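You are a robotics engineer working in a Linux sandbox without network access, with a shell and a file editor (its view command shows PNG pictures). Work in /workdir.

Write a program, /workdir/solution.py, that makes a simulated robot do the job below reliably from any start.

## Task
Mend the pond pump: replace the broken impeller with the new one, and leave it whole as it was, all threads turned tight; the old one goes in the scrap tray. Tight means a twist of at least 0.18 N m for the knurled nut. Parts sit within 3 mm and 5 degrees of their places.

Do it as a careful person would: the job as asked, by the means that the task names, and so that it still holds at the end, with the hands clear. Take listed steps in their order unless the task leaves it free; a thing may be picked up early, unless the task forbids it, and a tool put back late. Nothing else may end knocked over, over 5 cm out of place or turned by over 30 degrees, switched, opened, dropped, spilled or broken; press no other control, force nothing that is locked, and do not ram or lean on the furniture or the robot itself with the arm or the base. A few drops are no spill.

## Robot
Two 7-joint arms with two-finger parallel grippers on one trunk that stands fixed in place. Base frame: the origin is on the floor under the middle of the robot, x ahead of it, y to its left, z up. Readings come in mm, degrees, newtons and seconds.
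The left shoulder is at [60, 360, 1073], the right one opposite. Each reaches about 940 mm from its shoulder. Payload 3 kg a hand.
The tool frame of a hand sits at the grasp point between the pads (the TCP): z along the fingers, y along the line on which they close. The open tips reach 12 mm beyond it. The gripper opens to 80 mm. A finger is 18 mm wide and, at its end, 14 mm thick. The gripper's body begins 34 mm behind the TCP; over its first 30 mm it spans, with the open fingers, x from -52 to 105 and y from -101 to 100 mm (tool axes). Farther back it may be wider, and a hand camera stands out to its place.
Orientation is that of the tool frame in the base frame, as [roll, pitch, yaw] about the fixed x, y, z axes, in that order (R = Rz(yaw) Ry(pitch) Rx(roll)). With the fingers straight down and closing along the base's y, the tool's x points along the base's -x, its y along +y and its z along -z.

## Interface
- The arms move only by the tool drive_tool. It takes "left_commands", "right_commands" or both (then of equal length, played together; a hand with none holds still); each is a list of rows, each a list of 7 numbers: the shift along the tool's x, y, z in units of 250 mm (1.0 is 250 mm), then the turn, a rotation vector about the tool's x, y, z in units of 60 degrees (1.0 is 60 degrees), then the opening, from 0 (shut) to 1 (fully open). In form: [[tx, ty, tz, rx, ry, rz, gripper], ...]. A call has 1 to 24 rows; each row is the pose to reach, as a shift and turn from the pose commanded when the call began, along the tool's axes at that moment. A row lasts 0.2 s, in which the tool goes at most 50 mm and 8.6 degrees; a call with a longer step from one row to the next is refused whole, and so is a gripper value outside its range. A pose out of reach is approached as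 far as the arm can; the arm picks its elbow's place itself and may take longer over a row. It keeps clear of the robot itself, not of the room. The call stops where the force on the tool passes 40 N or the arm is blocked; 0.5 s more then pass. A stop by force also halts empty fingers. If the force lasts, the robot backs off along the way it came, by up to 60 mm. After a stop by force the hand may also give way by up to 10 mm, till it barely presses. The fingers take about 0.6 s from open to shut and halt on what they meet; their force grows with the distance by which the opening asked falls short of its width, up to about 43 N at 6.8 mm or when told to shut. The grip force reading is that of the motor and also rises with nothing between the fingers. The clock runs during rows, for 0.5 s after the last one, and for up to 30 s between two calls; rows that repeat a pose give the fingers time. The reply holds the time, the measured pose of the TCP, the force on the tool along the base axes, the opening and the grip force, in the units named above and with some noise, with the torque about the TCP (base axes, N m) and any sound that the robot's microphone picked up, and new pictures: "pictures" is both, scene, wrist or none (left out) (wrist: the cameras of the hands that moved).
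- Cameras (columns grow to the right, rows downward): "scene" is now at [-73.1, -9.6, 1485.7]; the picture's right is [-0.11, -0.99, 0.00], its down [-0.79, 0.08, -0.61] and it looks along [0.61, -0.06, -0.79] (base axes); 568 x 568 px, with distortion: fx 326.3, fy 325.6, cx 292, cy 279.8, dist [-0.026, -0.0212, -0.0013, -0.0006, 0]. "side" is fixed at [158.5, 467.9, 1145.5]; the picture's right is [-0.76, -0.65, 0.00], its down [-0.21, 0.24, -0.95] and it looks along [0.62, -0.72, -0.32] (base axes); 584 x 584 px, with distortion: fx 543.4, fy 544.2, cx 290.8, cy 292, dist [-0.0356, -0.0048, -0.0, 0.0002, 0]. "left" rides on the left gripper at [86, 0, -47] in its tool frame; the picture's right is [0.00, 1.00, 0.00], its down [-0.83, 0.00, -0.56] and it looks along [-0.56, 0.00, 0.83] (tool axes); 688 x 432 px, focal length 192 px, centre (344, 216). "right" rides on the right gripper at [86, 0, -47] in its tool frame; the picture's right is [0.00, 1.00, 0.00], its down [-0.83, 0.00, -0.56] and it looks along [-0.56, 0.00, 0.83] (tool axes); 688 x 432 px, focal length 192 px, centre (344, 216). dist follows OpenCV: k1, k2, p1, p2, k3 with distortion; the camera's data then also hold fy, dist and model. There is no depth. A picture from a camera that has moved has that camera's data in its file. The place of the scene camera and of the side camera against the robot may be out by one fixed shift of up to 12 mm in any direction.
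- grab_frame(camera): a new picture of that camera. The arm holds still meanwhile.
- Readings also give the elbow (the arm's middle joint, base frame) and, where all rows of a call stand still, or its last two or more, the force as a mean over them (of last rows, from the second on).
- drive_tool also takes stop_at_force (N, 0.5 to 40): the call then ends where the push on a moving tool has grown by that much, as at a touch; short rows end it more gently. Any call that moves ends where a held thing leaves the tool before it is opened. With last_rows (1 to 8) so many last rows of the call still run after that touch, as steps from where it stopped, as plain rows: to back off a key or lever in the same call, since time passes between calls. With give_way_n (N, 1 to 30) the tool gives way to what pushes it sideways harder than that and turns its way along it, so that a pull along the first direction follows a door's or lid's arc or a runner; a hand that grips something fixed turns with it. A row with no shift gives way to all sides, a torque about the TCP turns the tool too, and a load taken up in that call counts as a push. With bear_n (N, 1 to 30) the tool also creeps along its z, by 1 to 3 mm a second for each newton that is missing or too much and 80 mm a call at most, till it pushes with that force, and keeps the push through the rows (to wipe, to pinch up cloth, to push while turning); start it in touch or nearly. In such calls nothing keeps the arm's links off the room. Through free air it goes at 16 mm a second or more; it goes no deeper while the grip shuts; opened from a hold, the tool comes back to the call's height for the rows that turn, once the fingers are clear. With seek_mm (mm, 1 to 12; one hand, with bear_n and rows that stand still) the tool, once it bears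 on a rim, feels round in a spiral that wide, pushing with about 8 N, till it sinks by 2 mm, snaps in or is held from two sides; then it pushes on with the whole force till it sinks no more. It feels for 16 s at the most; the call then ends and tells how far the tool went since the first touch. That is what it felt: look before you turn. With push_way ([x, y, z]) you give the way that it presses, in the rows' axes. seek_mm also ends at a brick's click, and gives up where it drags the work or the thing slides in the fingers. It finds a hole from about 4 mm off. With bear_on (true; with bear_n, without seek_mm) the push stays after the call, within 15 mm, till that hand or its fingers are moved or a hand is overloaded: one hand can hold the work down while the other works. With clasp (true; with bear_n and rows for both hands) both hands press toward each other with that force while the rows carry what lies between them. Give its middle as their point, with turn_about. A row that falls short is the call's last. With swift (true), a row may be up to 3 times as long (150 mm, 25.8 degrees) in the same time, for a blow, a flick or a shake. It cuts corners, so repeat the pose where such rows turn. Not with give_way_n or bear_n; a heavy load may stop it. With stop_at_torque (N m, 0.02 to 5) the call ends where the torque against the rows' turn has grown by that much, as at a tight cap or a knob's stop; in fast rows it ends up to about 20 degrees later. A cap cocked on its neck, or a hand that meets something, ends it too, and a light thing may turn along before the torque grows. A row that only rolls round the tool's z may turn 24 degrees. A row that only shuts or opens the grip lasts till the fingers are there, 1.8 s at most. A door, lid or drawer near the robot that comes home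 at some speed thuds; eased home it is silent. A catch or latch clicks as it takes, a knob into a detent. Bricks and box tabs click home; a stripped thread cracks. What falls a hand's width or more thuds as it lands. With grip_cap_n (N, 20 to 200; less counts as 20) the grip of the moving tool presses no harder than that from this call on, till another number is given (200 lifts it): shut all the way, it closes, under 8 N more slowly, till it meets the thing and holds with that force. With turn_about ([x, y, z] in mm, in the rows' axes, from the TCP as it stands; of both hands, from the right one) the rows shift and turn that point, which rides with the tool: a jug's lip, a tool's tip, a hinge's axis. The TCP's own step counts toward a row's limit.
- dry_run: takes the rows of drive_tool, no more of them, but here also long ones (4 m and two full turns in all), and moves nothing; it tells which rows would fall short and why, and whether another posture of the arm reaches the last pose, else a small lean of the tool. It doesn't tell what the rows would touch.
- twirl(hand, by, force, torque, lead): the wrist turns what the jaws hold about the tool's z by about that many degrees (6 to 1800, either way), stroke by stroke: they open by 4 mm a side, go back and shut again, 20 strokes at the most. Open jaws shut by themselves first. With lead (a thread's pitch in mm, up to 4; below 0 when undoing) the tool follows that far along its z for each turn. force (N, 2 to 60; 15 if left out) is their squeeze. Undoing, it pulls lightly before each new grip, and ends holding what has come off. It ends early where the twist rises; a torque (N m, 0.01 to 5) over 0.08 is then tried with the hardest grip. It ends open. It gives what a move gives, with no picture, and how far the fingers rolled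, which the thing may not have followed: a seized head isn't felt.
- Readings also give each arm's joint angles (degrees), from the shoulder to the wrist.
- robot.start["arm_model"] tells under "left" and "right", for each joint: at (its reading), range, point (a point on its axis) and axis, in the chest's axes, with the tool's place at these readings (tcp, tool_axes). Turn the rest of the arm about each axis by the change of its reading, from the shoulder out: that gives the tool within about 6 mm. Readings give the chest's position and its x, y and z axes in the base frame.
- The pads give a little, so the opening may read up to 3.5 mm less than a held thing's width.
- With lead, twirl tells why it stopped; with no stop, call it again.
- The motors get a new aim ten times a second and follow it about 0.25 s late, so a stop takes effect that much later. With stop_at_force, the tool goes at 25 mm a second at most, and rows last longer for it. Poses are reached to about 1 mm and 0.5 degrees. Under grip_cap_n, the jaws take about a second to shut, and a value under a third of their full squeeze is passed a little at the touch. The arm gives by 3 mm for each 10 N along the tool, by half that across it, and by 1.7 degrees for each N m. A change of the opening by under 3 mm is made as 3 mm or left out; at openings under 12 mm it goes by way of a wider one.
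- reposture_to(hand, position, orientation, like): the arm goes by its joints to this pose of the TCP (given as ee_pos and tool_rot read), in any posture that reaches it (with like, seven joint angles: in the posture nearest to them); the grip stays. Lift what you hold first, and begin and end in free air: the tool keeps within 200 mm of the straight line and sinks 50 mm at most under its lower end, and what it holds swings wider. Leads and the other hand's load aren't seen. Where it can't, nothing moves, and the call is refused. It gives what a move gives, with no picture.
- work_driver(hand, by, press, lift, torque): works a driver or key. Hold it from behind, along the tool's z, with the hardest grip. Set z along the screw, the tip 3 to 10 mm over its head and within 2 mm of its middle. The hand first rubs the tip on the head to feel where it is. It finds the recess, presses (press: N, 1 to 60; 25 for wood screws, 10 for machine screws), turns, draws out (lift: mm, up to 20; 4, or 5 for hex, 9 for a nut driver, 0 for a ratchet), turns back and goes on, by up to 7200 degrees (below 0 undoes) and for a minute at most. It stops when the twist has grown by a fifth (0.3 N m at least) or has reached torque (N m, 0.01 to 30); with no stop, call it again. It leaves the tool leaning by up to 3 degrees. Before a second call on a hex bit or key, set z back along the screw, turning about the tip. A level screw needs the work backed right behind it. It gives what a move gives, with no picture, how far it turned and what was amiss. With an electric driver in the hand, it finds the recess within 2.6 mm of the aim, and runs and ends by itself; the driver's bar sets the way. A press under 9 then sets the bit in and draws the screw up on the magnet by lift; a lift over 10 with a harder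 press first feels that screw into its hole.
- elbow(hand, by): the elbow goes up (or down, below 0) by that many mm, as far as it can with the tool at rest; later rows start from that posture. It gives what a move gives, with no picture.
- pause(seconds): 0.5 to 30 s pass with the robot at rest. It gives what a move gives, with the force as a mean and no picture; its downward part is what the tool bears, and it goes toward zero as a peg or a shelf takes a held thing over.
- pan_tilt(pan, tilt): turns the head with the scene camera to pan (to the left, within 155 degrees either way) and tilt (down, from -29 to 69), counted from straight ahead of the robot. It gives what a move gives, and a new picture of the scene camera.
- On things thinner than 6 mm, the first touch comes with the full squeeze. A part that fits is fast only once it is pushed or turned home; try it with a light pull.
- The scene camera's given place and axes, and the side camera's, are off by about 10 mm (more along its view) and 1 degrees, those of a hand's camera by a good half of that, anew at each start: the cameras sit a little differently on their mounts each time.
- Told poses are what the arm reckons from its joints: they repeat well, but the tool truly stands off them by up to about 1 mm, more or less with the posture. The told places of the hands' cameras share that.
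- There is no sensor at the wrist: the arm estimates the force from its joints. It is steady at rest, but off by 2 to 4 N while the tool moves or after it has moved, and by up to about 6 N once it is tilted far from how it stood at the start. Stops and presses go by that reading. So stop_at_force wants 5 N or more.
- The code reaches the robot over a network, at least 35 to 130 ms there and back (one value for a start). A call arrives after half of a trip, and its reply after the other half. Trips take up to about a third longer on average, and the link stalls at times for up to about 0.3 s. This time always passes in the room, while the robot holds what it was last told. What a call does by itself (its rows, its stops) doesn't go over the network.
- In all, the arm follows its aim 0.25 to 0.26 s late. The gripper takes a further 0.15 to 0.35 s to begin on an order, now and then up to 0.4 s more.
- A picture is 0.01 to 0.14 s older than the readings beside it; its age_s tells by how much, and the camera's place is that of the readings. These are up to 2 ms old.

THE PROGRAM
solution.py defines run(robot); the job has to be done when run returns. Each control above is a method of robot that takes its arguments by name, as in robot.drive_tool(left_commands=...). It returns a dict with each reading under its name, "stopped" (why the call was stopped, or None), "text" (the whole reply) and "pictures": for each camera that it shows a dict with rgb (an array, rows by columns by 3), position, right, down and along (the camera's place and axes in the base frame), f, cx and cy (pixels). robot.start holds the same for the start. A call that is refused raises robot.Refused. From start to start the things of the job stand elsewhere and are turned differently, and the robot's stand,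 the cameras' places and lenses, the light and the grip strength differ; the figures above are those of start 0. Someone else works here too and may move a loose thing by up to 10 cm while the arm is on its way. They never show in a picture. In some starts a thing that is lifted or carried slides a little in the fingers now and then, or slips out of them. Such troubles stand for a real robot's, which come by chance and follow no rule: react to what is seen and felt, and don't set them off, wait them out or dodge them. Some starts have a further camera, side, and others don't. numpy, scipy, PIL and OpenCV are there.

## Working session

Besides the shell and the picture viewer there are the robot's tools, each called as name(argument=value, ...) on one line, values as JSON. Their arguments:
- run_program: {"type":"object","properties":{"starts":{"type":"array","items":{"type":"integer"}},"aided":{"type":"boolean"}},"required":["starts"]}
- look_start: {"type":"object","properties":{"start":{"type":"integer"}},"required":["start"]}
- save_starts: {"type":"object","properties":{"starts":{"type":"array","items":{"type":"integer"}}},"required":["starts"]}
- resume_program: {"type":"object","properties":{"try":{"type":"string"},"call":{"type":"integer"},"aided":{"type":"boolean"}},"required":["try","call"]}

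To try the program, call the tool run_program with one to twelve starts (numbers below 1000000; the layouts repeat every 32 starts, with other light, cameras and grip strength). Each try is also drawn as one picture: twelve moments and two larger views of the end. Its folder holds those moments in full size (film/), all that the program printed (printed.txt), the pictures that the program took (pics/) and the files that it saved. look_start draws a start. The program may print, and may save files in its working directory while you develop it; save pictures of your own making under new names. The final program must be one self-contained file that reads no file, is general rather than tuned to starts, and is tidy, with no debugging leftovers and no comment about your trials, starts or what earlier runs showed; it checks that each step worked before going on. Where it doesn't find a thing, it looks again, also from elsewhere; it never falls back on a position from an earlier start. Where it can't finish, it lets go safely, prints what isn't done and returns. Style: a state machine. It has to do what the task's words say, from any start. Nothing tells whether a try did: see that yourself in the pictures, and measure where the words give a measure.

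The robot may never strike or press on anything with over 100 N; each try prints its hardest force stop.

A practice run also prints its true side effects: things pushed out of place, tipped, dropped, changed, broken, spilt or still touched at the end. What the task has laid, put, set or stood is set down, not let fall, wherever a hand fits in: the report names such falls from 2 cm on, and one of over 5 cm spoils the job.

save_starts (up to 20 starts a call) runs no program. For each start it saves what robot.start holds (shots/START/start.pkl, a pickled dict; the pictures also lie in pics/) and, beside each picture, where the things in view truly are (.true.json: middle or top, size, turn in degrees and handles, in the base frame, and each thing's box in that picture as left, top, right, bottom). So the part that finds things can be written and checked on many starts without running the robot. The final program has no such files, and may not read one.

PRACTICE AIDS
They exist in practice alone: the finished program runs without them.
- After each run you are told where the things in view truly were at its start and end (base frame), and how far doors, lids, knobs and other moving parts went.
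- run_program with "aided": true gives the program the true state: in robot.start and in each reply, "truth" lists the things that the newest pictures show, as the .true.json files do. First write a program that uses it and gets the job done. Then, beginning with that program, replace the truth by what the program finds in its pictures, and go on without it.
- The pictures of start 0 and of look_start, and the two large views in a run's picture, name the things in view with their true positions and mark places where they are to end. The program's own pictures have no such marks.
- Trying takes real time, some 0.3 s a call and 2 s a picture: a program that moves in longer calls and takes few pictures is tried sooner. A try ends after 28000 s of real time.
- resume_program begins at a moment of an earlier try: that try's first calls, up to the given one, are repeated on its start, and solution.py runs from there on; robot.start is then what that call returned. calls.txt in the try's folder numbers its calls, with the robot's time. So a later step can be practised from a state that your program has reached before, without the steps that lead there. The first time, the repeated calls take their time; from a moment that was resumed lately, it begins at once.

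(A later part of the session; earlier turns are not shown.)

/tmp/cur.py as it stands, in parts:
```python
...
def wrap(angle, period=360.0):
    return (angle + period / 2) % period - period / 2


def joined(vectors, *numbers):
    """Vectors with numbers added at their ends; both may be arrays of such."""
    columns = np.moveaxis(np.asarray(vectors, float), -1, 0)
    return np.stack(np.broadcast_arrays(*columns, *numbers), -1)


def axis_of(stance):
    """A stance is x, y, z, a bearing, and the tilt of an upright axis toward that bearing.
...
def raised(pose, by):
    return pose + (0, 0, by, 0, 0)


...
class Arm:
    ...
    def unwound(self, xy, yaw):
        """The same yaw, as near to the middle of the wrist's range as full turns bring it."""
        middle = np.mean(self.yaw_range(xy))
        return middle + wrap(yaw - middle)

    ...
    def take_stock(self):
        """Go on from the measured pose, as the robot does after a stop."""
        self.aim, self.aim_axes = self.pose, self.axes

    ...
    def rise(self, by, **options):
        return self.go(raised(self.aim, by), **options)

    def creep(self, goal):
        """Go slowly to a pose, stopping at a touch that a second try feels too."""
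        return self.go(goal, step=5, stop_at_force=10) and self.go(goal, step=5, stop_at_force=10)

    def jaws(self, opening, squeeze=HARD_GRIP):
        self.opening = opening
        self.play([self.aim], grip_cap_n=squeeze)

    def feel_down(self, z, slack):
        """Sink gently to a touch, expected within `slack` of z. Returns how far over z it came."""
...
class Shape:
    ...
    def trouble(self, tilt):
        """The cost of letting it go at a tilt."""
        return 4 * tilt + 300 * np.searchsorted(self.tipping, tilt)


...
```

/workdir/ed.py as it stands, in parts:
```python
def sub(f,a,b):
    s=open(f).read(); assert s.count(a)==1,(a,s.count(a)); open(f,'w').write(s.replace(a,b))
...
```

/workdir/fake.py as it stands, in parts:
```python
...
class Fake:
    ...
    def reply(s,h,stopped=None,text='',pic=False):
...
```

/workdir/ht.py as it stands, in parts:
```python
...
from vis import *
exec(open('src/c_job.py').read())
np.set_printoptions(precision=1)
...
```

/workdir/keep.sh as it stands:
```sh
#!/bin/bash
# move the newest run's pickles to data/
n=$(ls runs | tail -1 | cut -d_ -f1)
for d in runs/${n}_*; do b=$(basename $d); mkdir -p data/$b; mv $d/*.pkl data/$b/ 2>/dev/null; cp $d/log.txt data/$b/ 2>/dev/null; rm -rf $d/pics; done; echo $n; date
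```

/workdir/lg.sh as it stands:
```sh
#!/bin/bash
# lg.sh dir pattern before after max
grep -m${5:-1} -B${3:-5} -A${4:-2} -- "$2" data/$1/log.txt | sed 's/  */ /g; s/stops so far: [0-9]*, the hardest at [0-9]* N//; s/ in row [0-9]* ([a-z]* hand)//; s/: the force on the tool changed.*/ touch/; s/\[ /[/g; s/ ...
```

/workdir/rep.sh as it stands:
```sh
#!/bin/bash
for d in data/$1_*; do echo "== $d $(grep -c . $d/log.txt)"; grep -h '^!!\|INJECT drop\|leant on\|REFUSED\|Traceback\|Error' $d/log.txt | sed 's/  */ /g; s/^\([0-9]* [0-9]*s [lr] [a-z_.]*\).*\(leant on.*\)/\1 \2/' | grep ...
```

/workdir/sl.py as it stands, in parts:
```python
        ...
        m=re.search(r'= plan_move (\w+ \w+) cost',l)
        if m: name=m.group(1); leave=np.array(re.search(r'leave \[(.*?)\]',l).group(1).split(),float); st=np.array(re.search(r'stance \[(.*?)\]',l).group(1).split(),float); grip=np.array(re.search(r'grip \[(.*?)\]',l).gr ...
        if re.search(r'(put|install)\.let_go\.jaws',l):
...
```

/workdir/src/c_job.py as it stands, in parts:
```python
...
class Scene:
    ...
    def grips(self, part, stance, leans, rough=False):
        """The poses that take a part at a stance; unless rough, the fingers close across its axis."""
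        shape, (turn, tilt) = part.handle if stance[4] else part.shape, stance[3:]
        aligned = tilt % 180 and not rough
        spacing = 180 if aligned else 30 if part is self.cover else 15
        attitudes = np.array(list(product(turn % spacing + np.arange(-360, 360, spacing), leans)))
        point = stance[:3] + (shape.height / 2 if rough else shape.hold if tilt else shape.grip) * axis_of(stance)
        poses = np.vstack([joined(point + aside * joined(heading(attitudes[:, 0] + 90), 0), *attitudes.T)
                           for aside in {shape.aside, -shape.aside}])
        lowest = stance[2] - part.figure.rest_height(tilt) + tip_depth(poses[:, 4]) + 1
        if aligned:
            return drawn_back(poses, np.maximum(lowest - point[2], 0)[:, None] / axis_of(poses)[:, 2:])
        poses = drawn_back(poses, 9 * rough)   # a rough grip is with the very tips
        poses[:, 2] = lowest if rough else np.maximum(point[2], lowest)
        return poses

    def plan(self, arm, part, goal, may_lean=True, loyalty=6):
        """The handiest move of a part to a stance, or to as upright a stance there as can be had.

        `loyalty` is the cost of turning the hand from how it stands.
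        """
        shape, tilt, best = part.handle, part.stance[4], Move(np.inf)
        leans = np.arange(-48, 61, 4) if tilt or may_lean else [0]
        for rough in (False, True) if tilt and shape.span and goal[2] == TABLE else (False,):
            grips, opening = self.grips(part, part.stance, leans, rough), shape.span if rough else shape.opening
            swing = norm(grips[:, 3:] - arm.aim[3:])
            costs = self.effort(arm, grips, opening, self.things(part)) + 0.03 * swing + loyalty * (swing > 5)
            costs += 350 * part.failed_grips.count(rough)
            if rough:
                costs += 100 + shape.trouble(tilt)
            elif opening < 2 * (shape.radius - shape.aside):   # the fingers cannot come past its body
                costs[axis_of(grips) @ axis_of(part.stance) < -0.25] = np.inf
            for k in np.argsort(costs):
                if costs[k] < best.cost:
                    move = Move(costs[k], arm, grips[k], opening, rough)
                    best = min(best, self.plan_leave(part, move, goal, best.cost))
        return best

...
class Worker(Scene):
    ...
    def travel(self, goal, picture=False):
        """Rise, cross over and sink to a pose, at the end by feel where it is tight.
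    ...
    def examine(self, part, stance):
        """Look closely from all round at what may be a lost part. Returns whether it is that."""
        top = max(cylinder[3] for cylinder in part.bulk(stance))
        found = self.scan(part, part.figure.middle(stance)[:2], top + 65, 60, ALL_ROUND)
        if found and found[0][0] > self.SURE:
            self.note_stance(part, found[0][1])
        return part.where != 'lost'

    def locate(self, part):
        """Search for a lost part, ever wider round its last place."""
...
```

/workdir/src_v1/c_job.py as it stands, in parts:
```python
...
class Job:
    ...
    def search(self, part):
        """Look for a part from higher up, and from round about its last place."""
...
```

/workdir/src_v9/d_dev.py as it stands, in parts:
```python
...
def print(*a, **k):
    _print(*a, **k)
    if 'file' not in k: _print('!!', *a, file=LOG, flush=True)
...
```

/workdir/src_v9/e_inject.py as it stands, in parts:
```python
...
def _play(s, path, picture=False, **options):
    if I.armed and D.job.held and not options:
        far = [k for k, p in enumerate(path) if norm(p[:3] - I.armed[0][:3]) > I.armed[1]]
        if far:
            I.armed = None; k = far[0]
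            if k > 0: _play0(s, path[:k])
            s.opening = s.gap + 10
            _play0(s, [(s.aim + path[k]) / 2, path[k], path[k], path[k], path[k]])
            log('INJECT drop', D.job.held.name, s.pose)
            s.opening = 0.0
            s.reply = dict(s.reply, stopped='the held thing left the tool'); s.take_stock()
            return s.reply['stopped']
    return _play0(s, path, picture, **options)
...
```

run_program(starts=[4016,4020,4024,4025,4026,4027,4028,4029,4030,4031,4053,4085])

```text
start 4016: the program ran to its end; ended at 969 s after 484 calls; force stops 0; side effects: none; picture: runs/042_start4016/film.png
truly, at the start (base frame, mm): pump housing middle [692.0, -55.0, 783.0], turned -85.0 degrees; new impeller middle [712.0, 239.0, 774.0], turned 176.0 degrees; pump cover middle [677.0, -50.0, 826.0], turned -85.0 degrees; knurled nut middle [631.0, -29.0, 824.0], turned -85.0 degrees; strainer cage middle [677.0, -50.0, 840.0], turned -85.0 degrees; scrap tray top [724.0, -320.0, 744.0], turned -99.0 degrees; parts board middle [805.0, 204.0, 753.0], turned -99.0 degrees; scrap tray middle [724.0, -320.0, 755.0], turned -99.0 degrees; leaflet middle [987.0, -10.0, 873.0], turned -97.0 degrees
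truly, at the end (base frame, mm): pump housing middle [692.0, -55.0, 783.0], turned -85.0 degrees; new impeller middle [677.0, -50.0, 796.0], turned 175.0 degrees; pump cover middle [676.0, -49.0, 826.0], turned -84.0 degrees; knurled nut middle [630.0, -28.0, 824.0], turned 78.0 degrees; strainer cage middle [676.0, -50.0, 840.0], turned -84.0 degrees; broken impeller middle [727.0, -322.0, 778.0], turned -84.0 degrees; scrap tray top [724.0, -320.0, 744.0], turned -99.0 degrees
The pump is mended.

start 4020: the program ran to its end; ended at 1066 s after 525 calls; force stops 0; side effects: none; picture: runs/042_start4020/film.png
truly, at the start (base frame, mm): pump housing middle [791.0, 48.0, 783.0], turned -158.0 degrees; new impeller middle [836.0, 356.0, 774.0], turned 127.0 degrees; pump cover middle [792.0, 64.0, 826.0], turned -158.0 degrees; knurled nut middle [745.0, 44.0, 824.0], turned -158.0 degrees; knurled nut middle [799.0, 114.0, 824.0], turned -158.0 degrees; strainer cage middle [792.0, 64.0, 840.0], turned -158.0 degrees; scrap tray top [799.0, -260.0, 744.0], turned -89.0 degrees; scrap tray middle [799.0, -260.0, 755.0], turned -89.0 degrees; parts board middle [786.0, 270.0, 753.0], turned -89.0 degrees
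truly, at the end (base frame, mm): pump housing middle [790.0, 49.0, 783.0], turned -157.0 degrees; new impeller middle [791.0, 65.0, 796.0], turned 125.0 degrees; pump cover middle [792.0, 65.0, 826.0], turned -157.0 degrees; knurled nut middle [831.0, 34.0, 824.0], turned 122.0 degrees; knurled nut middle [797.0, 115.0, 824.0], turned 107.0 degrees; strainer cage middle [791.0, 65.0, 840.0], turned -157.0 degrees; broken impeller middle [804.0, -260.0, 778.0], turned -158.0 degrees; scrap tray top [799.0, -260.0, 744.0], turned -89.0 degrees
Trying to take the cover off: the pump cover slipped out of the fingers.
The pump is mended.

start 4024: the program ran to its end; ended at 936 s after 467 calls; force stops 0; side effects: none; picture: runs/042_start4024/film.png
truly, at the start (base frame, mm): pump housing middle [673.0, -83.0, 783.0], turned -63.0 degrees; new impeller middle [905.0, 136.0, 774.0], turned -86.0 degrees; pump cover middle [657.0, -83.0, 826.0], turned -63.0 degrees; knurled nut middle [685.0, -41.0, 824.0], turned -63.0 degrees; knurled nut middle [606.0, -80.0, 824.0], turned -63.0 degrees; strainer cage middle [657.0, -83.0, 840.0], turned -63.0 degrees; scrap tray top [716.0, -386.0, 744.0], turned -102.0 degrees
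truly, at the end (base frame, mm): pump housing middle [672.0, -83.0, 783.0], turned -63.0 degrees; new impeller middle [656.0, -84.0, 796.0], turned -86.0 degrees; pump cover middle [656.0, -83.0, 826.0], turned -63.0 degrees; knurled nut middle [679.0, -129.0, 824.0], turned -141.0 degrees; knurled nut middle [684.0, -41.0, 824.0], turned -139.0 degrees; knurled nut middle [605.0, -81.0, 824.0], turned 150.0 degrees; strainer cage middle [656.0, -84.0, 840.0], turned -63.0 degrees; broken impeller middle [718.0, -387.0, 778.0], turned -63.0 degrees; scrap tray top [716.0, -386.0, 744.0], turned -102.0 degrees
The pump is mended.

start 4025: the program ran to its end; ended at 986 s after 480 calls; force stops 0; side effects: none; picture: runs/042_start4025/film.png
truly, at the start (base frame, mm): pump housing middle [739.0, 339.0, 783.0], turned -73.0 degrees; new impeller middle [602.0, 574.0, 774.0], turned -52.0 degrees; pump cover middle [723.0, 341.0, 826.0], turned -73.0 degrees; knurled nut middle [738.0, 292.0, 824.0], turned -73.0 degrees; knurled nut middle [673.0, 353.0, 824.0], turned -73.0 degrees; strainer cage middle [723.0, 341.0, 840.0], turned -73.0 degrees; scrap tray top [785.0, 15.0, 744.0], turned -81.0 degrees; scrap tray middle [785.0, 15.0, 755.0], turned -81.0 degrees; parts board middle [703.0, 538.0, 753.0], turned -81.0 degrees
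truly, at the end (base frame, mm): pump housing middle [738.0, 340.0, 783.0], turned -72.0 degrees; new impeller middle [722.0, 342.0, 796.0], turned -52.0 degrees; pump cover middle [722.0, 342.0, 826.0], turned -72.0 degrees; knurled nut middle [737.0, 293.0, 824.0], turned 157.0 degrees; knurled nut middle [756.0, 380.0, 824.0], turned -139.0 degrees; knurled nut middle [672.0, 353.0, 824.0], turned 176.0 degrees; strainer cage middle [722.0, 342.0, 840.0], turned -72.0 degrees; broken impeller middle [790.0, 11.0, 778.0], turned -74.0 degrees; scrap tray top [785.0, 15.0, 744.0], turned -81.0 degrees
Trying to put the broken impeller in the tray: the broken impeller slipped out of the fingers.
The pump is mended.

start 4026: the program ran to its end; ended at 983 s after 485 calls; force stops 0; side effects: none; picture: runs/042_start4026/film.png
truly, at the start (base frame, mm): pump housing middle [746.0, 216.0, 783.0], turned -82.0 degrees; new impeller middle [579.0, 265.0, 774.0], turned 30.0 degrees; pump cover middle [730.0, 221.0, 826.0], turned -82.0 degrees; knurled nut middle [683.0, 240.0, 824.0], turned -82.0 degrees; strainer cage middle [730.0, 221.0, 840.0], turned -82.0 degrees; scrap tray top [855.0, -45.0, 744.0], turned -78.0 degrees; parts board middle [741.0, 473.0, 753.0], turned -78.0 degrees
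truly, at the end (base frame, mm): pump housing middle [744.0, 217.0, 783.0], turned -82.0 degrees; new impeller middle [729.0, 222.0, 796.0], turned 30.0 degrees; pump cover middle [729.0, 222.0, 826.0], turned -82.0 degrees; knurled nut middle [681.0, 241.0, 824.0], turned -129.0 degrees; strainer cage middle [728.0, 222.0, 840.0], turned -82.0 degrees; broken impeller middle [858.0, -47.0, 778.0], turned -82.0 degrees; scrap tray top [855.0, -45.0, 744.0], turned -78.0 degrees
The pump is mended.

start 4027: the program ran to its end; ended at 944 s after 456 calls; force stops 0; side effects: none; picture: runs/042_start4027/film.png
truly, at the start (base frame, mm): pump housing middle [721.0, -25.0, 783.0], turned -67.0 degrees; new impeller middle [694.0, 178.0, 774.0], turned -45.0 degrees; pump cover middle [704.0, -24.0, 826.0], turned -67.0 degrees; knurled nut middle [735.0, 17.0, 824.0], turned -67.0 degrees; knurled nut middle [654.0, -18.0, 824.0], turned -67.0 degrees; strainer cage middle [704.0, -24.0, 840.0], turned -67.0 degrees; scrap tray top [773.0, -315.0, 744.0], turned -94.0 degrees; scrap tray middle [773.0, -315.0, 755.0], turned -94.0 degrees; parts board middle [815.0, 214.0, 753.0], turned -94.0 degrees
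truly, at the end (base frame, mm): pump housing middle [719.0, -25.0, 783.0], turned -67.0 degrees; new impeller middle [703.0, -25.0, 796.0], turned -45.0 degrees; pump cover middle [703.0, -24.0, 826.0], turned -66.0 degrees; knurled nut middle [734.0, 17.0, 824.0], turned -160.0 degrees; knurled nut middle [652.0, -18.0, 824.0], turned 140.0 degrees; strainer cage middle [703.0, -24.0, 840.0], turned -66.0 degrees; broken impeller middle [776.0, -316.0, 778.0], turned -67.0 degrees; scrap tray top [773.0, -315.0, 744.0], turned -94.0 degrees
The pump is mended.

start 4028: the program ran to its end; ended at 971 s after 478 calls; force stops 0; side effects: none; picture: runs/042_start4028/film.png
truly, at the start (base frame, mm): pump housing middle [760.0, 113.0, 783.0], turned -93.0 degrees; new impeller middle [818.0, 386.0, 774.0], turned 129.0 degrees; pump cover middle [746.0, 120.0, 826.0], turned -93.0 degrees; knurled nut middle [743.0, 69.0, 824.0], turned -93.0 degrees; knurled nut middle [792.0, 143.0, 824.0], turned -93.0 degrees; knurled nut middle [704.0, 149.0, 824.0], turned -93.0 degrees; strainer cage middle [746.0, 120.0, 840.0], turned -93.0 degrees; scrap tray top [752.0, -135.0, 744.0], turned -92.0 degrees; scrap tray middle [752.0, -135.0, 755.0], turned -92.0 degrees; parts board middle [806.0, 327.0, 753.0], turned -76.0 degrees
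truly, at the end (base frame, mm): pump housing middle [760.0, 113.0, 783.0], turned -95.0 degrees; new impeller middle [746.0, 121.0, 796.0], turned 129.0 degrees; pump cover middle [746.0, 120.0, 826.0], turned -95.0 degrees; knurled nut middle [792.0, 143.0, 824.0], turned -151.0 degrees; knurled nut middle [704.0, 150.0, 824.0], turned -143.0 degrees; strainer cage middle [746.0, 121.0, 840.0], turned -94.0 degrees; broken impeller middle [757.0, -136.0, 778.0], turned -94.0 degrees; scrap tray top [752.0, -135.0, 744.0], turned -92.0 degrees
The pump is mended.

start 4029: the program ran to its end; ended at 1139 s after 535 calls; force stops 0; side effects: none; picture: runs/042_start4029/film.png
truly, at the start (base frame, mm): pump housing middle [727.0, -15.0, 783.0], turned -132.0 degrees; new impeller middle [676.0, 265.0, 774.0], turned 101.0 degrees; pump cover middle [721.0, 0.0, 826.0], turned -132.0 degrees; knurled nut middle [687.0, -38.0, 824.0], turned -132.0 degrees; knurled nut middle [705.0, 48.0, 824.0], turned -132.0 degrees; strainer cage middle [721.0, 0.0, 840.0], turned -132.0 degrees; scrap tray top [810.0, -249.0, 744.0], turned -88.0 degrees; parts board middle [796.0, 281.0, 753.0], turned -88.0 degrees; scrap tray middle [810.0, -249.0, 755.0], turned -88.0 degrees
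truly, at the end (base frame, mm): pump housing middle [727.0, -14.0, 783.0], turned -132.0 degrees; new impeller middle [721.0, 0.0, 796.0], turned 102.0 degrees; pump cover middle [721.0, 0.0, 826.0], turned -132.0 degrees; knurled nut middle [687.0, -37.0, 824.0], turned 55.0 degrees; knurled nut middle [771.0, -10.0, 824.0], turned 111.0 degrees; knurled nut middle [705.0, 49.0, 824.0], turned 114.0 degrees; strainer cage middle [721.0, 1.0, 840.0], turned -131.0 degrees; broken impeller middle [815.0, -250.0, 778.0], turned -134.0 degrees; scrap tray top [810.0, -249.0, 744.0], turned -88.0 degrees
Trying to seat the new impeller: the new impeller is not where it was.
Trying to seat the cover: the pump cover slipped out of the fingers.
The pump is mended.

start 4030: the program ran to its end; ended at 918 s after 468 calls; force stops 0; side effects: none; picture: runs/042_start4030/film.png
truly, at the start (base frame, mm): pump housing middle [683.0, 334.0, 783.0], turned -57.0 degrees; new impeller middle [532.0, 507.0, 774.0], turned -102.0 degrees; pump cover middle [667.0, 332.0, 826.0], turned -57.0 degrees; knurled nut middle [690.0, 378.0, 824.0], turned -57.0 degrees; knurled nut middle [616.0, 330.0, 824.0], turned -57.0 degrees; strainer cage middle [667.0, 332.0, 840.0], turned -57.0 degrees; scrap tray top [817.0, 50.0, 744.0], turned -79.0 degrees; scrap tray middle [817.0, 50.0, 755.0], turned -79.0 degrees
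truly, at the end (base frame, mm): pump housing middle [681.0, 335.0, 783.0], turned -57.0 degrees; new impeller middle [665.0, 333.0, 796.0], turned -102.0 degrees; pump cover middle [665.0, 333.0, 826.0], turned -57.0 degrees; knurled nut middle [692.0, 290.0, 824.0], turned -156.0 degrees; knurled nut middle [688.0, 379.0, 824.0], turned 171.0 degrees; knurled nut middle [613.0, 331.0, 824.0], turned 113.0 degrees; strainer cage middle [664.0, 333.0, 840.0], turned -57.0 degrees; broken impeller middle [822.0, 46.0, 778.0], turned -57.0 degrees; scrap tray top [817.0, 50.0, 744.0], turned -79.0 degrees
The pump is mended.

start 4031: the program ran to its end; ended at 988 s after 486 calls; force stops 0; side effects: none; picture: runs/042_start4031/film.png
truly, at the start (base frame, mm): pump housing middle [720.0, -103.0, 783.0], turned -78.0 degrees; new impeller middle [705.0, 136.0, 774.0], turned 127.0 degrees; pump cover middle [704.0, -99.0, 826.0], turned -78.0 degrees; knurled nut middle [742.0, -65.0, 824.0], turned -78.0 degrees; knurled nut middle [656.0, -83.0, 824.0], turned -78.0 degrees; strainer cage middle [704.0, -99.0, 840.0], turned -78.0 degrees; scrap tray top [731.0, -410.0, 744.0], turned -104.0 degrees; scrap tray middle [731.0, -410.0, 755.0], turned -104.0 degrees; parts board middle [764.0, 72.0, 753.0], turned -79.0 degrees
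truly, at the end (base frame, mm): pump housing middle [720.0, -103.0, 783.0], turned -79.0 degrees; new impeller middle [704.0, -99.0, 796.0], turned 126.0 degrees; pump cover middle [704.0, -99.0, 826.0], turned -78.0 degrees; knurled nut middle [742.0, -66.0, 824.0], turned -156.0 degrees; knurled nut middle [656.0, -83.0, 824.0], turned -163.0 degrees; strainer cage middle [704.0, -99.0, 840.0], turned -79.0 degrees; broken impeller middle [733.0, -412.0, 778.0], turned -79.0 degrees; scrap tray top [731.0, -410.0, 744.0], turned -104.0 degrees
The pump is mended.

start 4053: the program ran to its end; ended at 1053 s after 514 calls; force stops 0; side effects: none; picture: runs/042_start4053/film.png
truly, at the start (base frame, mm): pump housing middle [725.0, 217.0, 783.0], turned -46.0 degrees; new impeller middle [553.0, 486.0, 765.0], turned -120.0 degrees; pump cover middle [710.0, 212.0, 826.0], turned -46.0 degrees; knurled nut middle [724.0, 261.0, 824.0], turned -46.0 degrees; knurled nut middle [660.0, 200.0, 824.0], turned -46.0 degrees; strainer cage middle [710.0, 212.0, 840.0], turned -46.0 degrees; scrap tray top [829.0, -29.0, 744.0], turned -78.0 degrees; parts board middle [661.0, 515.0, 753.0], turned -71.0 degrees; scrap tray middle [829.0, -29.0, 755.0], turned -78.0 degrees
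truly, at the end (base frame, mm): pump housing middle [725.0, 217.0, 783.0], turned -47.0 degrees; new impeller middle [709.0, 212.0, 796.0], turned 36.0 degrees; pump cover middle [710.0, 211.0, 826.0], turned -47.0 degrees; knurled nut middle [724.0, 261.0, 824.0], turned 177.0 degrees; knurled nut middle [660.0, 200.0, 824.0], turned -93.0 degrees; strainer cage middle [709.0, 212.0, 840.0], turned -47.0 degrees; broken impeller middle [832.0, -29.0, 778.0], turned -46.0 degrees; scrap tray top [829.0, -29.0, 744.0], turned -78.0 degrees
The pump is mended.

start 4085: the program ran to its end; ended at 1057 s after 516 calls; force stops 1, the hardest at 40 N; side effects: none; picture: runs/042_start4085/film.png
truly, at the start (base frame, mm): pump housing middle [725.0, 217.0, 783.0], turned -46.0 degrees; new impeller middle [553.0, 486.0, 765.0], turned -120.0 degrees; pump cover middle [710.0, 212.0, 826.0], turned -46.0 degrees; knurled nut middle [745.0, 175.0, 824.0], turned -46.0 degrees; knurled nut middle [660.0, 200.0, 824.0], turned -46.0 degrees; strainer cage middle [710.0, 212.0, 840.0], turned -46.0 degrees; scrap tray top [829.0, -29.0, 744.0], turned -78.0 degrees; scrap tray middle [829.0, -29.0, 755.0], turned -78.0 degrees; parts board middle [661.0, 515.0, 753.0], turned -71.0 degrees
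truly, at the end (base frame, mm): pump housing middle [726.0, 216.0, 783.0], turned -46.0 degrees; new impeller middle [711.0, 211.0, 796.0], turned -74.0 degrees; pump cover middle [712.0, 212.0, 826.0], turned -46.0 degrees; knurled nut middle [746.0, 175.0, 824.0], turned -158.0 degrees; knurled nut middle [661.0, 199.0, 824.0], turned -84.0 degrees; strainer cage middle [711.0, 211.0, 840.0], turned -46.0 degrees; broken impeller middle [831.0, -32.0, 778.0], turned -46.0 degrees; scrap tray top [829.0, -29.0, 744.0], turned -78.0 degrees
Trying to seat the new impeller: the new impeller slipped out of the fingers.
The pump is mended.
```

```bash
cd /workdir && ./keep.sh; ./rep.sh 042 zzzz; W=220 ./lg.sh 042_start4085 "===== new_in" 0 75
```

```text
042
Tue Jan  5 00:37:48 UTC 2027
== data/042_start4016 707
  1 !! The pump is mended.
== data/042_start4020 796
  1 !! Trying to take the cover off: the pump cover slipped out of the fingers.
  1 !! The pump is mended.
== data/042_start4024 690
  1 !! The pump is mended.
== data/042_start4025 711
  1 !! Trying to put the broken impeller in the tray: the broken impeller slipped out of the fingers.
  1 !! The pump is mended.
== data/042_start4026 707
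  1 !! The pump is mended.
== data/042_start4027 679
  1 !! The pump is mended.
== data/042_start4028 692
  1 !! The pump is mended.
== data/042_start4029 840
  1 !! Trying to seat the new impeller: the new impeller is not where it was.
  1 !! Trying to seat the cover: the pump cover slipped out of the fingers.
  1 !! The pump is mended.
== data/042_start4030 671
  1 !! The pump is mended.
== data/042_start4031 709
  1 !! The pump is mended.
== data/042_start4053 773
  1 !! The pump is mended.
== data/042_start4085 795
  1 !! Trying to seat the new impeller: the new impeller slipped out of the fingers.
  1 !! The pump is mended.
210 473s l new_in.install.set_aside.pick.shut_on.jaws STOP 1 40
===== new_in after call 201
202 457s r new_in.install.set_aside.use.rest.travel [596.1 -165 989.6 20 0.] F [-0.1 -0.8 0.7] T 0.04 g 79.9 cpu 3.5
203 459s r new_in.install.set_aside.use.rest.unwind [379.6 -343.6 1060.5 3.2 -0.1] F [0.3 -0.5 1.] T 0.21 g 79.9 q [3.2 -41.8 -0.2 158.1 -0.3 63.6 0.1]
204 461s l new_in.install.set_aside.use.unwind [595.4 165.1 989.7 -20.2 0.1] F [-0.4 1.1 -0.1] T 0.0 g 34.2 q [18.1 9 1.9 119.6 -0.6 51.5 0.3]
 = plan_move new impeller cost 987 grip [552.8 486.7 753 43.2 0.] leave [666 20 753 43.2 0.] stance [691.8 26.1 787.4 -166.8 128.8]
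205 465s l new_in.install.set_aside.pick.reach_round.look.travel [552 486.5 817.2 43.4 0.1] F [0.6 1 0.7] T -0.05 g 79.8
206 467s l new_in.install.set_aside.pick.reach_round.look.travel.creep [552.1 485.4 797.1 43.4 0.1] F [0.7 1 0.6] T -0.1 g 79.8
207 468s l new_in.install.set_aside.pick.reach_round.look.travel [552 485.5 796.9 43.4 0.1] F [0.7 1 0.6] T -0.11 g 79.8
 pic 33 
 = sight new impeller table [580.8 492.6 787.4 -167.7 128.8]
 = plan_move new impeller cost 987 grip [554.9 486.9 753 42.3 0.] leave [666 20 753 42.3 0.] stance [691.9 25.7 787.4 -167.7 128.8]
208 469s l new_in.install.set_aside.pick.reach_round [554.6 486.4 784.2 42.5 0.2] F [0.1 0.3 1.1] T -0.09 g 79.8
209 471s l new_in.install.set_aside.pick.reach_round.creep [554.8 485.8 752.7 42.5 0.2] F [0.4 0.5 0.2] T 0.08 g 79.7
210 473s l new_in.install.set_aside.pick.shut_on.jaws [554.8 485.8 752.6 42.5 0.2] F [1.4 -0.1 0.7] T -0.11 g 41.4  stopped: the force on the tool passed its limit at 40 N (the readings are from after the stop); the comm
211 479s l new_in.install.set_aside.put.bring_over.travel [666.3 19.7 766 42.6 0.1] F [-0.6 1.1 -1.2] T -0.08 g 0.0 
212 480s l new_in.install.set_aside.put.bring_over.travel [665.6 19.5 770.8 42.5 0.1] F [-0.3 0.8 -0.8] T -0.12 g 0.0 
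!! Trying to seat the new impeller: the new impeller slipped out of the fingers.
213 481s l free_hand.jaws [665.6 19.6 770.7 42.5 0.1] F [-0.2 0.8 -0.7] T -0.11 g 8.0 
214 482s l free_hand [665.7 19.8 805.4 42.5 0.1] F [0.1 1.2 -0.6] T -0.04 g 8.0 
215 484s l tidy_up.locate.scan.look_round.look.travel [665.6 19.4 883 20.7 -0.2] F [-0.1 0.5 -1.7] T -0.04 g 79.8 
 pic 34 
216 486s l tidy_up.locate.scan.look_round.look.travel [665.3 19.7 883 -79.4 0.] F [-0.2 0.8 -0.8] T -0.04 g 79.8 
 pic 35 
 = find blue 
 = find blue 
 = find blue 
 = find blue 
 = hunt blue 
217 488s l tidy_up.locate.scan.look_round.look.travel [665.6 20 980.3 -79.4 0.] F [-0.2 0 -1.4] T -0.16 g 79.8 
 pic 36 
218 490s l tidy_up.locate.scan.look_round.look.travel [665.4 19.2 979.7 20.7 -0.1] F [1.3 0.9 0.3] T -0.02 g 79.8 
 pic 37 
 = find blue 
 = find blue 
 = find blue 0.23[572 404.4 762 0 0.] 0.20[572.1 403.1 762 0 0.]
 = find blue 0.26[592.5 426.8 767 238 30.] 0.25[557.5 363.1 767 83.6 30.] 0.23[572 404.4 762 0 0.]
 = hunt blue 0.35[589 362.9 817.8 96.4 113.] 0.25[592.7 425.6 768.2 236.7 22.3] 0.13[555.5 388.1 754.1 80 23.3]
219 496s l tidy_up.locate.examine.scan.look_round.look.travel [583.2 413.4 892.8 80.9 0.1] F [1.4 -1.2 0.4] T -0.06 g 79.8 
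 pic 38 
220 498s l tidy_up.locate.examine.scan.look_round.look.travel [583.4 413.5 893.1 -39 0.1] F [0.8 0.6 0.2] T -0.02 g 79.8 
 pic 39 
221 501s l tidy_up.locate.examine.scan.look_round.look.travel [583.3 412.9 893.1 -159.3 0.3] F [-1.3 0.9 -0.3] T -0.09 g 79.8 
 pic 40 
 = find blue 
 = find blue 0.42[595.4 478 745 227.4 30.] 0.26[594.3 448.8 767 198.5 30.] 0.23[596.9 437.1 767 133.7 30.]
 = find blue 
 = find blue 
 = find blue 
 = find blue 
 = hunt blue 0.22[595.3 470.8 745.2 172.9 22.3] 0.17[597.3 457.7 747.4 134.2 30.6] 0.16[590.6 483.5 747.6 248.4 34.9]
 = examine new impeller False lost [665.6 19.5 740 -167.5 0.]
222 507s l tidy_up.locate.scan.look_round.look.travel [664.9 219.6 939.7 -63 -0.1] F [-0.1 1.2 -0.3] T -0.08 g 79.8  cpu 2.5
 pic 41 
223 509s l tidy_up.locate.scan.look_round.look.travel [664.9 219.6 939.9 36.9 0.] F [1.3 -0.4 -0.4] T -0.02 g 79.8 
 pic 42 
 = find blue 
 = find blue 
 = find blue 0.23[591.6 480.7 740 0 0.] 0.23[575 426 762 0 0.] 0.22[574.5 455.1 740 0 0.]
 = find blue 0.58[601 437 771.6 130.3 70.] 0.58[601.1 437.1 771.6 130.5 70.] 0.38[596.7 434.8 771.6 101.5 70.]
 = hunt blue 0.44[597.8 477.2 746.4 133.8 66.3] 0.43[598.1 473.6 748.7 133.5 66.7] 0.42[598.3 473.5 748.9 133.8 66.8]
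224 515s l tidy_up.locate.examine.scan.look_round.look.travel [563.2 513.9 848.6 92 0.1] F [-0.4 1.3 0.1] T 0.0 g 79.8  cpu 2.9
 pic 43 
225 518s l tidy_up.locate.examine.scan.look_round.look.travel [563.4 513.3 848.2 -28 0.] F [-0.4 1.7 0.4] T -0.08 g 79.8 
 pic 44 
226 520s l tidy_up.locate.examine.scan.look_round.look.travel [562.4 513.4 848.6 -148.1 0.1] F [0.7 1.2 -1.2] T -0.08 g 79.8 
 pic 45 
 = find blue 
 = find blue 0.60[597.7 474.3 749.6 132.5 70.] 0.48[595 471.3 749.6 128.1 70.] 0.39[601 477.4 784.2 98.5 125.]
 = find blue 0.26[568.4 505.4 740 0 0.] 0.22[542.4 509.8 740 0 0.] 0.22[559.4 508.6 740 0 0.]
 = find blue 0.52[611.8 528.6 806.2 198.9 125.] 0.44[572 509.1 784.2 313.8 125.] 0.43[551.5 504.7 784.2 311.4 125.]
 = find blue 0.19[586 509.8 740 0 0.]
 = find blue 0.59[596.7 472 749.6 130.5 70.] 0.40[590.7 467.7 749.6 123.6 70.] 0.38[547.4 468.4 784.2 49.6 125.]
 = hunt blue 0.77[597.4 473.5 751 132.3 70.2] 0.73[596.1 472.7 749.2 130.5 68.4] 0.73[596.2 472.7 749.3 130.7 68.6]
 = examine new impeller True table [597.4 473.5 749.8 132.3 70.2]
 = locate new impeller table [597.4 473.5 749.8 132.3 70.2]
===== new_in after call 226
```

```bash
cd /workdir && cat > /tmp/rg.py <<'E'
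import glob,re,numpy as np
num=lambda s:np.array([float(x) for x in s.split()])
for f in sorted(glob.glob('data/0*/log.txt')):
    L=open(f).read().split('\n'); st=None
    for i,l in enumerate(L):
        m=re.search(r'= sight (.*) (table|pump|tray) \[(.*)\]',l)
        if m: st=(m[1],num(m[3]))
        if 'pick.shut_on' in l and st and len(st[1])==5 and st[1][4]:
            g0=re.search(r' g ([\d.]+)',L[i-1]); 
            if not g0: continue
            g0=float(g0[1]); rough=('impeller' in st[0] and g0>70) or ('nut' in st[0] and g0>35.5)
            if not rough: continue
            p=num(re.search(r'\[(.*?)\]',l)[1]); g=float(re.search(r' g ([\d.]+)',l)[1])
            out=next((('FAIL '+x[-40:]) if x.startswith('!!') else 'inj' if 'INJECT' in x else 'ok g'+re.search(r' g ([\d.]+)',L[i+k])[1] for k,x in enumerate(L[i+1:]) if x.startswith('!!') or 'let_go' in x or 'INJECT drop' in x),'?')
            nx=next((x.split('True')[1] for x in L[i:] if '= examine' in x and 'True' in x),'')
            print(f[5:-8],st[0][:7],'tilt',st[1][4],'off',round((p[3]-st[1][3]+90)%180-90),'lean',p[4],'g',g,'STOP' if 'limit' in l else '',out,re.sub(' +',' ',nx))
E
python3 /tmp/rg.py
```

```text
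020_start62 new imp tilt 70.5 off -75 lean 15.8 g 55.1  ok g54.8  table [629.1 837.2 750.7 -93.2 71.5]
021_start81 knurled tilt 7.0 off -60 lean -20.1 g 25.0  ok g25.0  table [666.8 291. 740. 0. 0. ]
021_start84 broken  tilt 69.2 off 75 lean -12.1 g 54.6  inj  table [ 803.4 -146.7 750.1 -141.6 70.6]
021_start84 broken  tilt 70.6 off 60 lean -0.1 g 55.4  ok g55.4 
024_start138 new imp tilt 67.9 off -45 lean 16.1 g 41.4  ok g41.4  table [747. 509.7 749.3 91.4 68.9]
024_start151 knurled tilt 91.8 off 60 lean -0.2 g 16.8  ok g16.8  table [534. 681.5 752.5 36.2 89.8]
024_start156 new imp tilt 127.9 off -30 lean 3.9 g 28.0  ok g28.0  table [649.9 -83.5 749.3 174.9 68.3]
024_start74 broken  tilt 70.8 off -15 lean 16.1 g 36.3  inj  table [547.8 207.5 750.5 -24.2 71.2]
024_start74 new imp tilt 92.0 off 0 lean 4.1 g 44.6  ok g44.5  table [ 861.7 357.9 749.4 -172.3 69.7]
024_start82 new imp tilt 127.7 off -30 lean 27.8 g 44.7  ok g44.7  table [ 578.9 -111.8 787.4 -137.9 128.7]
032_start2023 broken  tilt 69.8 off 75 lean 16.4 g 54.8  ok g54.8  table [ 750.8 -546.5 749.8 68.7 70.2]
032_start2023 broken  tilt 70.2 off 75 lean -4.0 g 54.6  ok g54.4  table [ 811.4 -469.2 749.7 69.3 70. ]
036_start3023 new imp tilt 130.0 off 60 lean 20.0 g 37.0  ok g37.0  table [582.6 560.2 787.2 -36.1 128.5]
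036_start3025 new imp tilt 70.5 off -60 lean 15.9 g 55.4  ok g55.4  table [661.9 613.4 750.4 -42.9 71.1]
037_start3028 new imp tilt 118.5 off 15 lean 12.0 g 33.9  ok g33.9  table [ 636.3 -156.3 749.3 55. 68.8]
039_start4003 broken  tilt 70.3 off -30 lean -8.0 g 41.4  ok g40.5  table [ 700.9 -157.9 750.3 -76.9 71. ]
042_start4053 new imp tilt 129.5 off -30 lean -0.1 g 44.5  ok g44.2  table [ 569.2 677.6 787.8 -105.9 129.2]
042_start4085 new imp tilt 128.8 off 30 lean 0.2 g 41.4 STOP FAIL new impeller slipped out of the fingers.  table [597.4 473.5 749.8 132.3 70.2]
```

```bash
cd /workdir && cat > /tmp/ex.txt <<'E'
arm=j.arm; p=j.new; arm.opening=80.; arm.take_stock(); home=p.stance[:2]+34*axis_of(p.stance)[:2]
for off,dz in TRIALS:
    c=p.stance[:3]+34*axis_of(p.stance); yaw=arm.unwound(c[:2],wrap(p.stance[3]+off,180)); g=joined(c[:2],max(753,c[2]+dz),yaw,0); t0=p.stance[4]
    arm.opening=80.; j.travel(raised(g,45)); arm.creep(g); arm.jaws(0.,SOFT_GRIP); s=arm.reply['stopped']; g1=arm.gap; f1=arm.push
    arm.rise(15); arm.go(arm.aim+(-10,70,0,0,0)); arm.go(joined(home,*arm.aim[2:]),wait=2); g2=arm.gap
    over=arm.feel_down(g[2],3); arm.jaws(80.); arm.rise(35)
    p.where='lost'
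    if not j.examine(p,p.stance): j.locate(p)
    print('tilt',round(t0),'off',off,'dz',dz,'stop',bool(s),'gaps',g1,g2,'F',f1,'over',round(over,1),'->',p.stance)
E
python3 mkres.py 042_start4085 33 NEW_IN NEW_IN "$(sed 's/TRIALS/((30,0),(0,0),(15,0),(-30,0),(60,0),(90,0),(45,0),(0,-20))/' /tmp/ex.txt)"; sed -n 205,208p runs/042_start4085/calls.txt
```

```text
205 465.3 s drive_tool
206 466.9 s drive_tool
207 467.8 s drive_tool
208 469.2 s drive_tool
```

resume_program(try="042_start4085", call=207)

```text
start 4085: the program ran to its end; ended at 719 s after 108 calls; force stops 0; side effects: none; picture: runs/043_start4085/film.png
truly, at the start (base frame, mm): pump housing middle [725.0, 217.0, 783.0], turned -46.0 degrees; new impeller middle [553.0, 486.0, 765.0], turned -120.0 degrees; pump cover middle [710.0, 212.0, 826.0], turned -46.0 degrees; knurled nut middle [745.0, 175.0, 824.0], turned -46.0 degrees; knurled nut middle [660.0, 200.0, 824.0], turned -46.0 degrees; strainer cage middle [710.0, 212.0, 840.0], turned -46.0 degrees; scrap tray top [829.0, -29.0, 744.0], turned -78.0 degrees; scrap tray middle [829.0, -29.0, 755.0], turned -78.0 degrees; parts board middle [661.0, 515.0, 753.0], turned -71.0 degrees
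truly, at the end (base frame, mm): pump housing middle [725.0, 217.0, 783.0], turned -46.0 degrees; new impeller middle [555.0, 488.0, 765.0], turned -103.0 degrees; pump cover middle [755.0, 410.0, 756.0], turned -46.0 degrees; knurled nut middle [635.0, 364.0, 748.0], turned -121.0 degrees; knurled nut middle [611.0, 428.0, 748.0], turned -158.0 degrees; knurled nut middle [579.0, 323.0, 748.0], turned -73.0 degrees; strainer cage middle [602.0, 653.0, 777.0], turned -52.0 degrees; broken impeller middle [831.0, -32.0, 778.0], turned -46.0 degrees; scrap tray top [829.0, -29.0, 744.0], turned -78.0 degrees
tilt 129 off 30 dz 0 stop False gaps 44.9 44.9 F 0.8 over -0.1 -> [ 580.8  490.7  787.4 -168.   128.8]
tilt 129 off 0 dz 0 stop False gaps 44.8 44.8 F -0.1 over 0.2 -> [ 578.9  492.7  787.5 -167.6  128.9]
tilt 129 off 15 dz 0 stop False gaps 46.1 46.1 F 0.9 over -0.2 -> [ 579.6  490.9  787.3 -167.5  128.6]
tilt 129 off -30 dz 0 stop False gaps 44.9 44.9 F 0.5 over -0.3 -> [ 579.4  494.9  787.4 -166.5  128.7]
tilt 129 off 60 dz 0 stop False gaps 42.6 42.4 F 1.0 over -3.5 -> [582.3 467.1 787.6 170.8 129. ]
tilt 129 off 90 dz 0 stop False gaps 38.6 38.6 F -0.3 over 0.3 -> [580.9 465.8 788.1 160.  129.6]
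tilt 130 off 45 dz 0 stop False gaps 43.5 43.5 F 2.5 over -0.9 -> [574.2 467.2 788.3 152.2 129.9]
tilt 130 off 0 dz -20 stop False gaps 45.4 45.4 F 0.3 over -0.4 -> [579.  479.3 787.6 160.3 129. ]
Not done: seat the new impeller; seat the cover; turn the nuts tight; slide the pump back to its place; press the cage on
```

```bash
cd /workdir && ./keep.sh; python3 - <<'E'
from ed import sub
C='src/c_job.py'
sub(C,"""        poses[:, 2] = lowest if rough else np.maximum(point[2], lowest)
""","""        poses[:, 2] = lowest if rough and tilt < 110 else np.maximum(point[2], lowest)
""")
sub(C,"""                costs += 100 + shape.trouble(tilt)
""","""                costs += 100 + shape.trouble(tilt) + 0.3 * abs(wrap(grips[:, 3] - part.stance[3], 180))
""")
E
./ff.sh 0 32 0; cat src/[a-c]_*.py > solution.py && cp solution.py final_v10.py && rm -rf src_v10 && cp -r src src_v10 && awk 'length>120{print FILENAME": "FNR}' solution.py
```

```text
043
21 OK 479 calls 68 pics 976s cpu 7
      hand hits board @new_in.install.set_aside.pick.reach_round
      hand hits board @new_in.install.set_aside.pick.reach_round.creep
      hand hits board @new_in.install.set_aside.pick.shut_on.jaws
32 OK
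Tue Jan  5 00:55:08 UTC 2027
```

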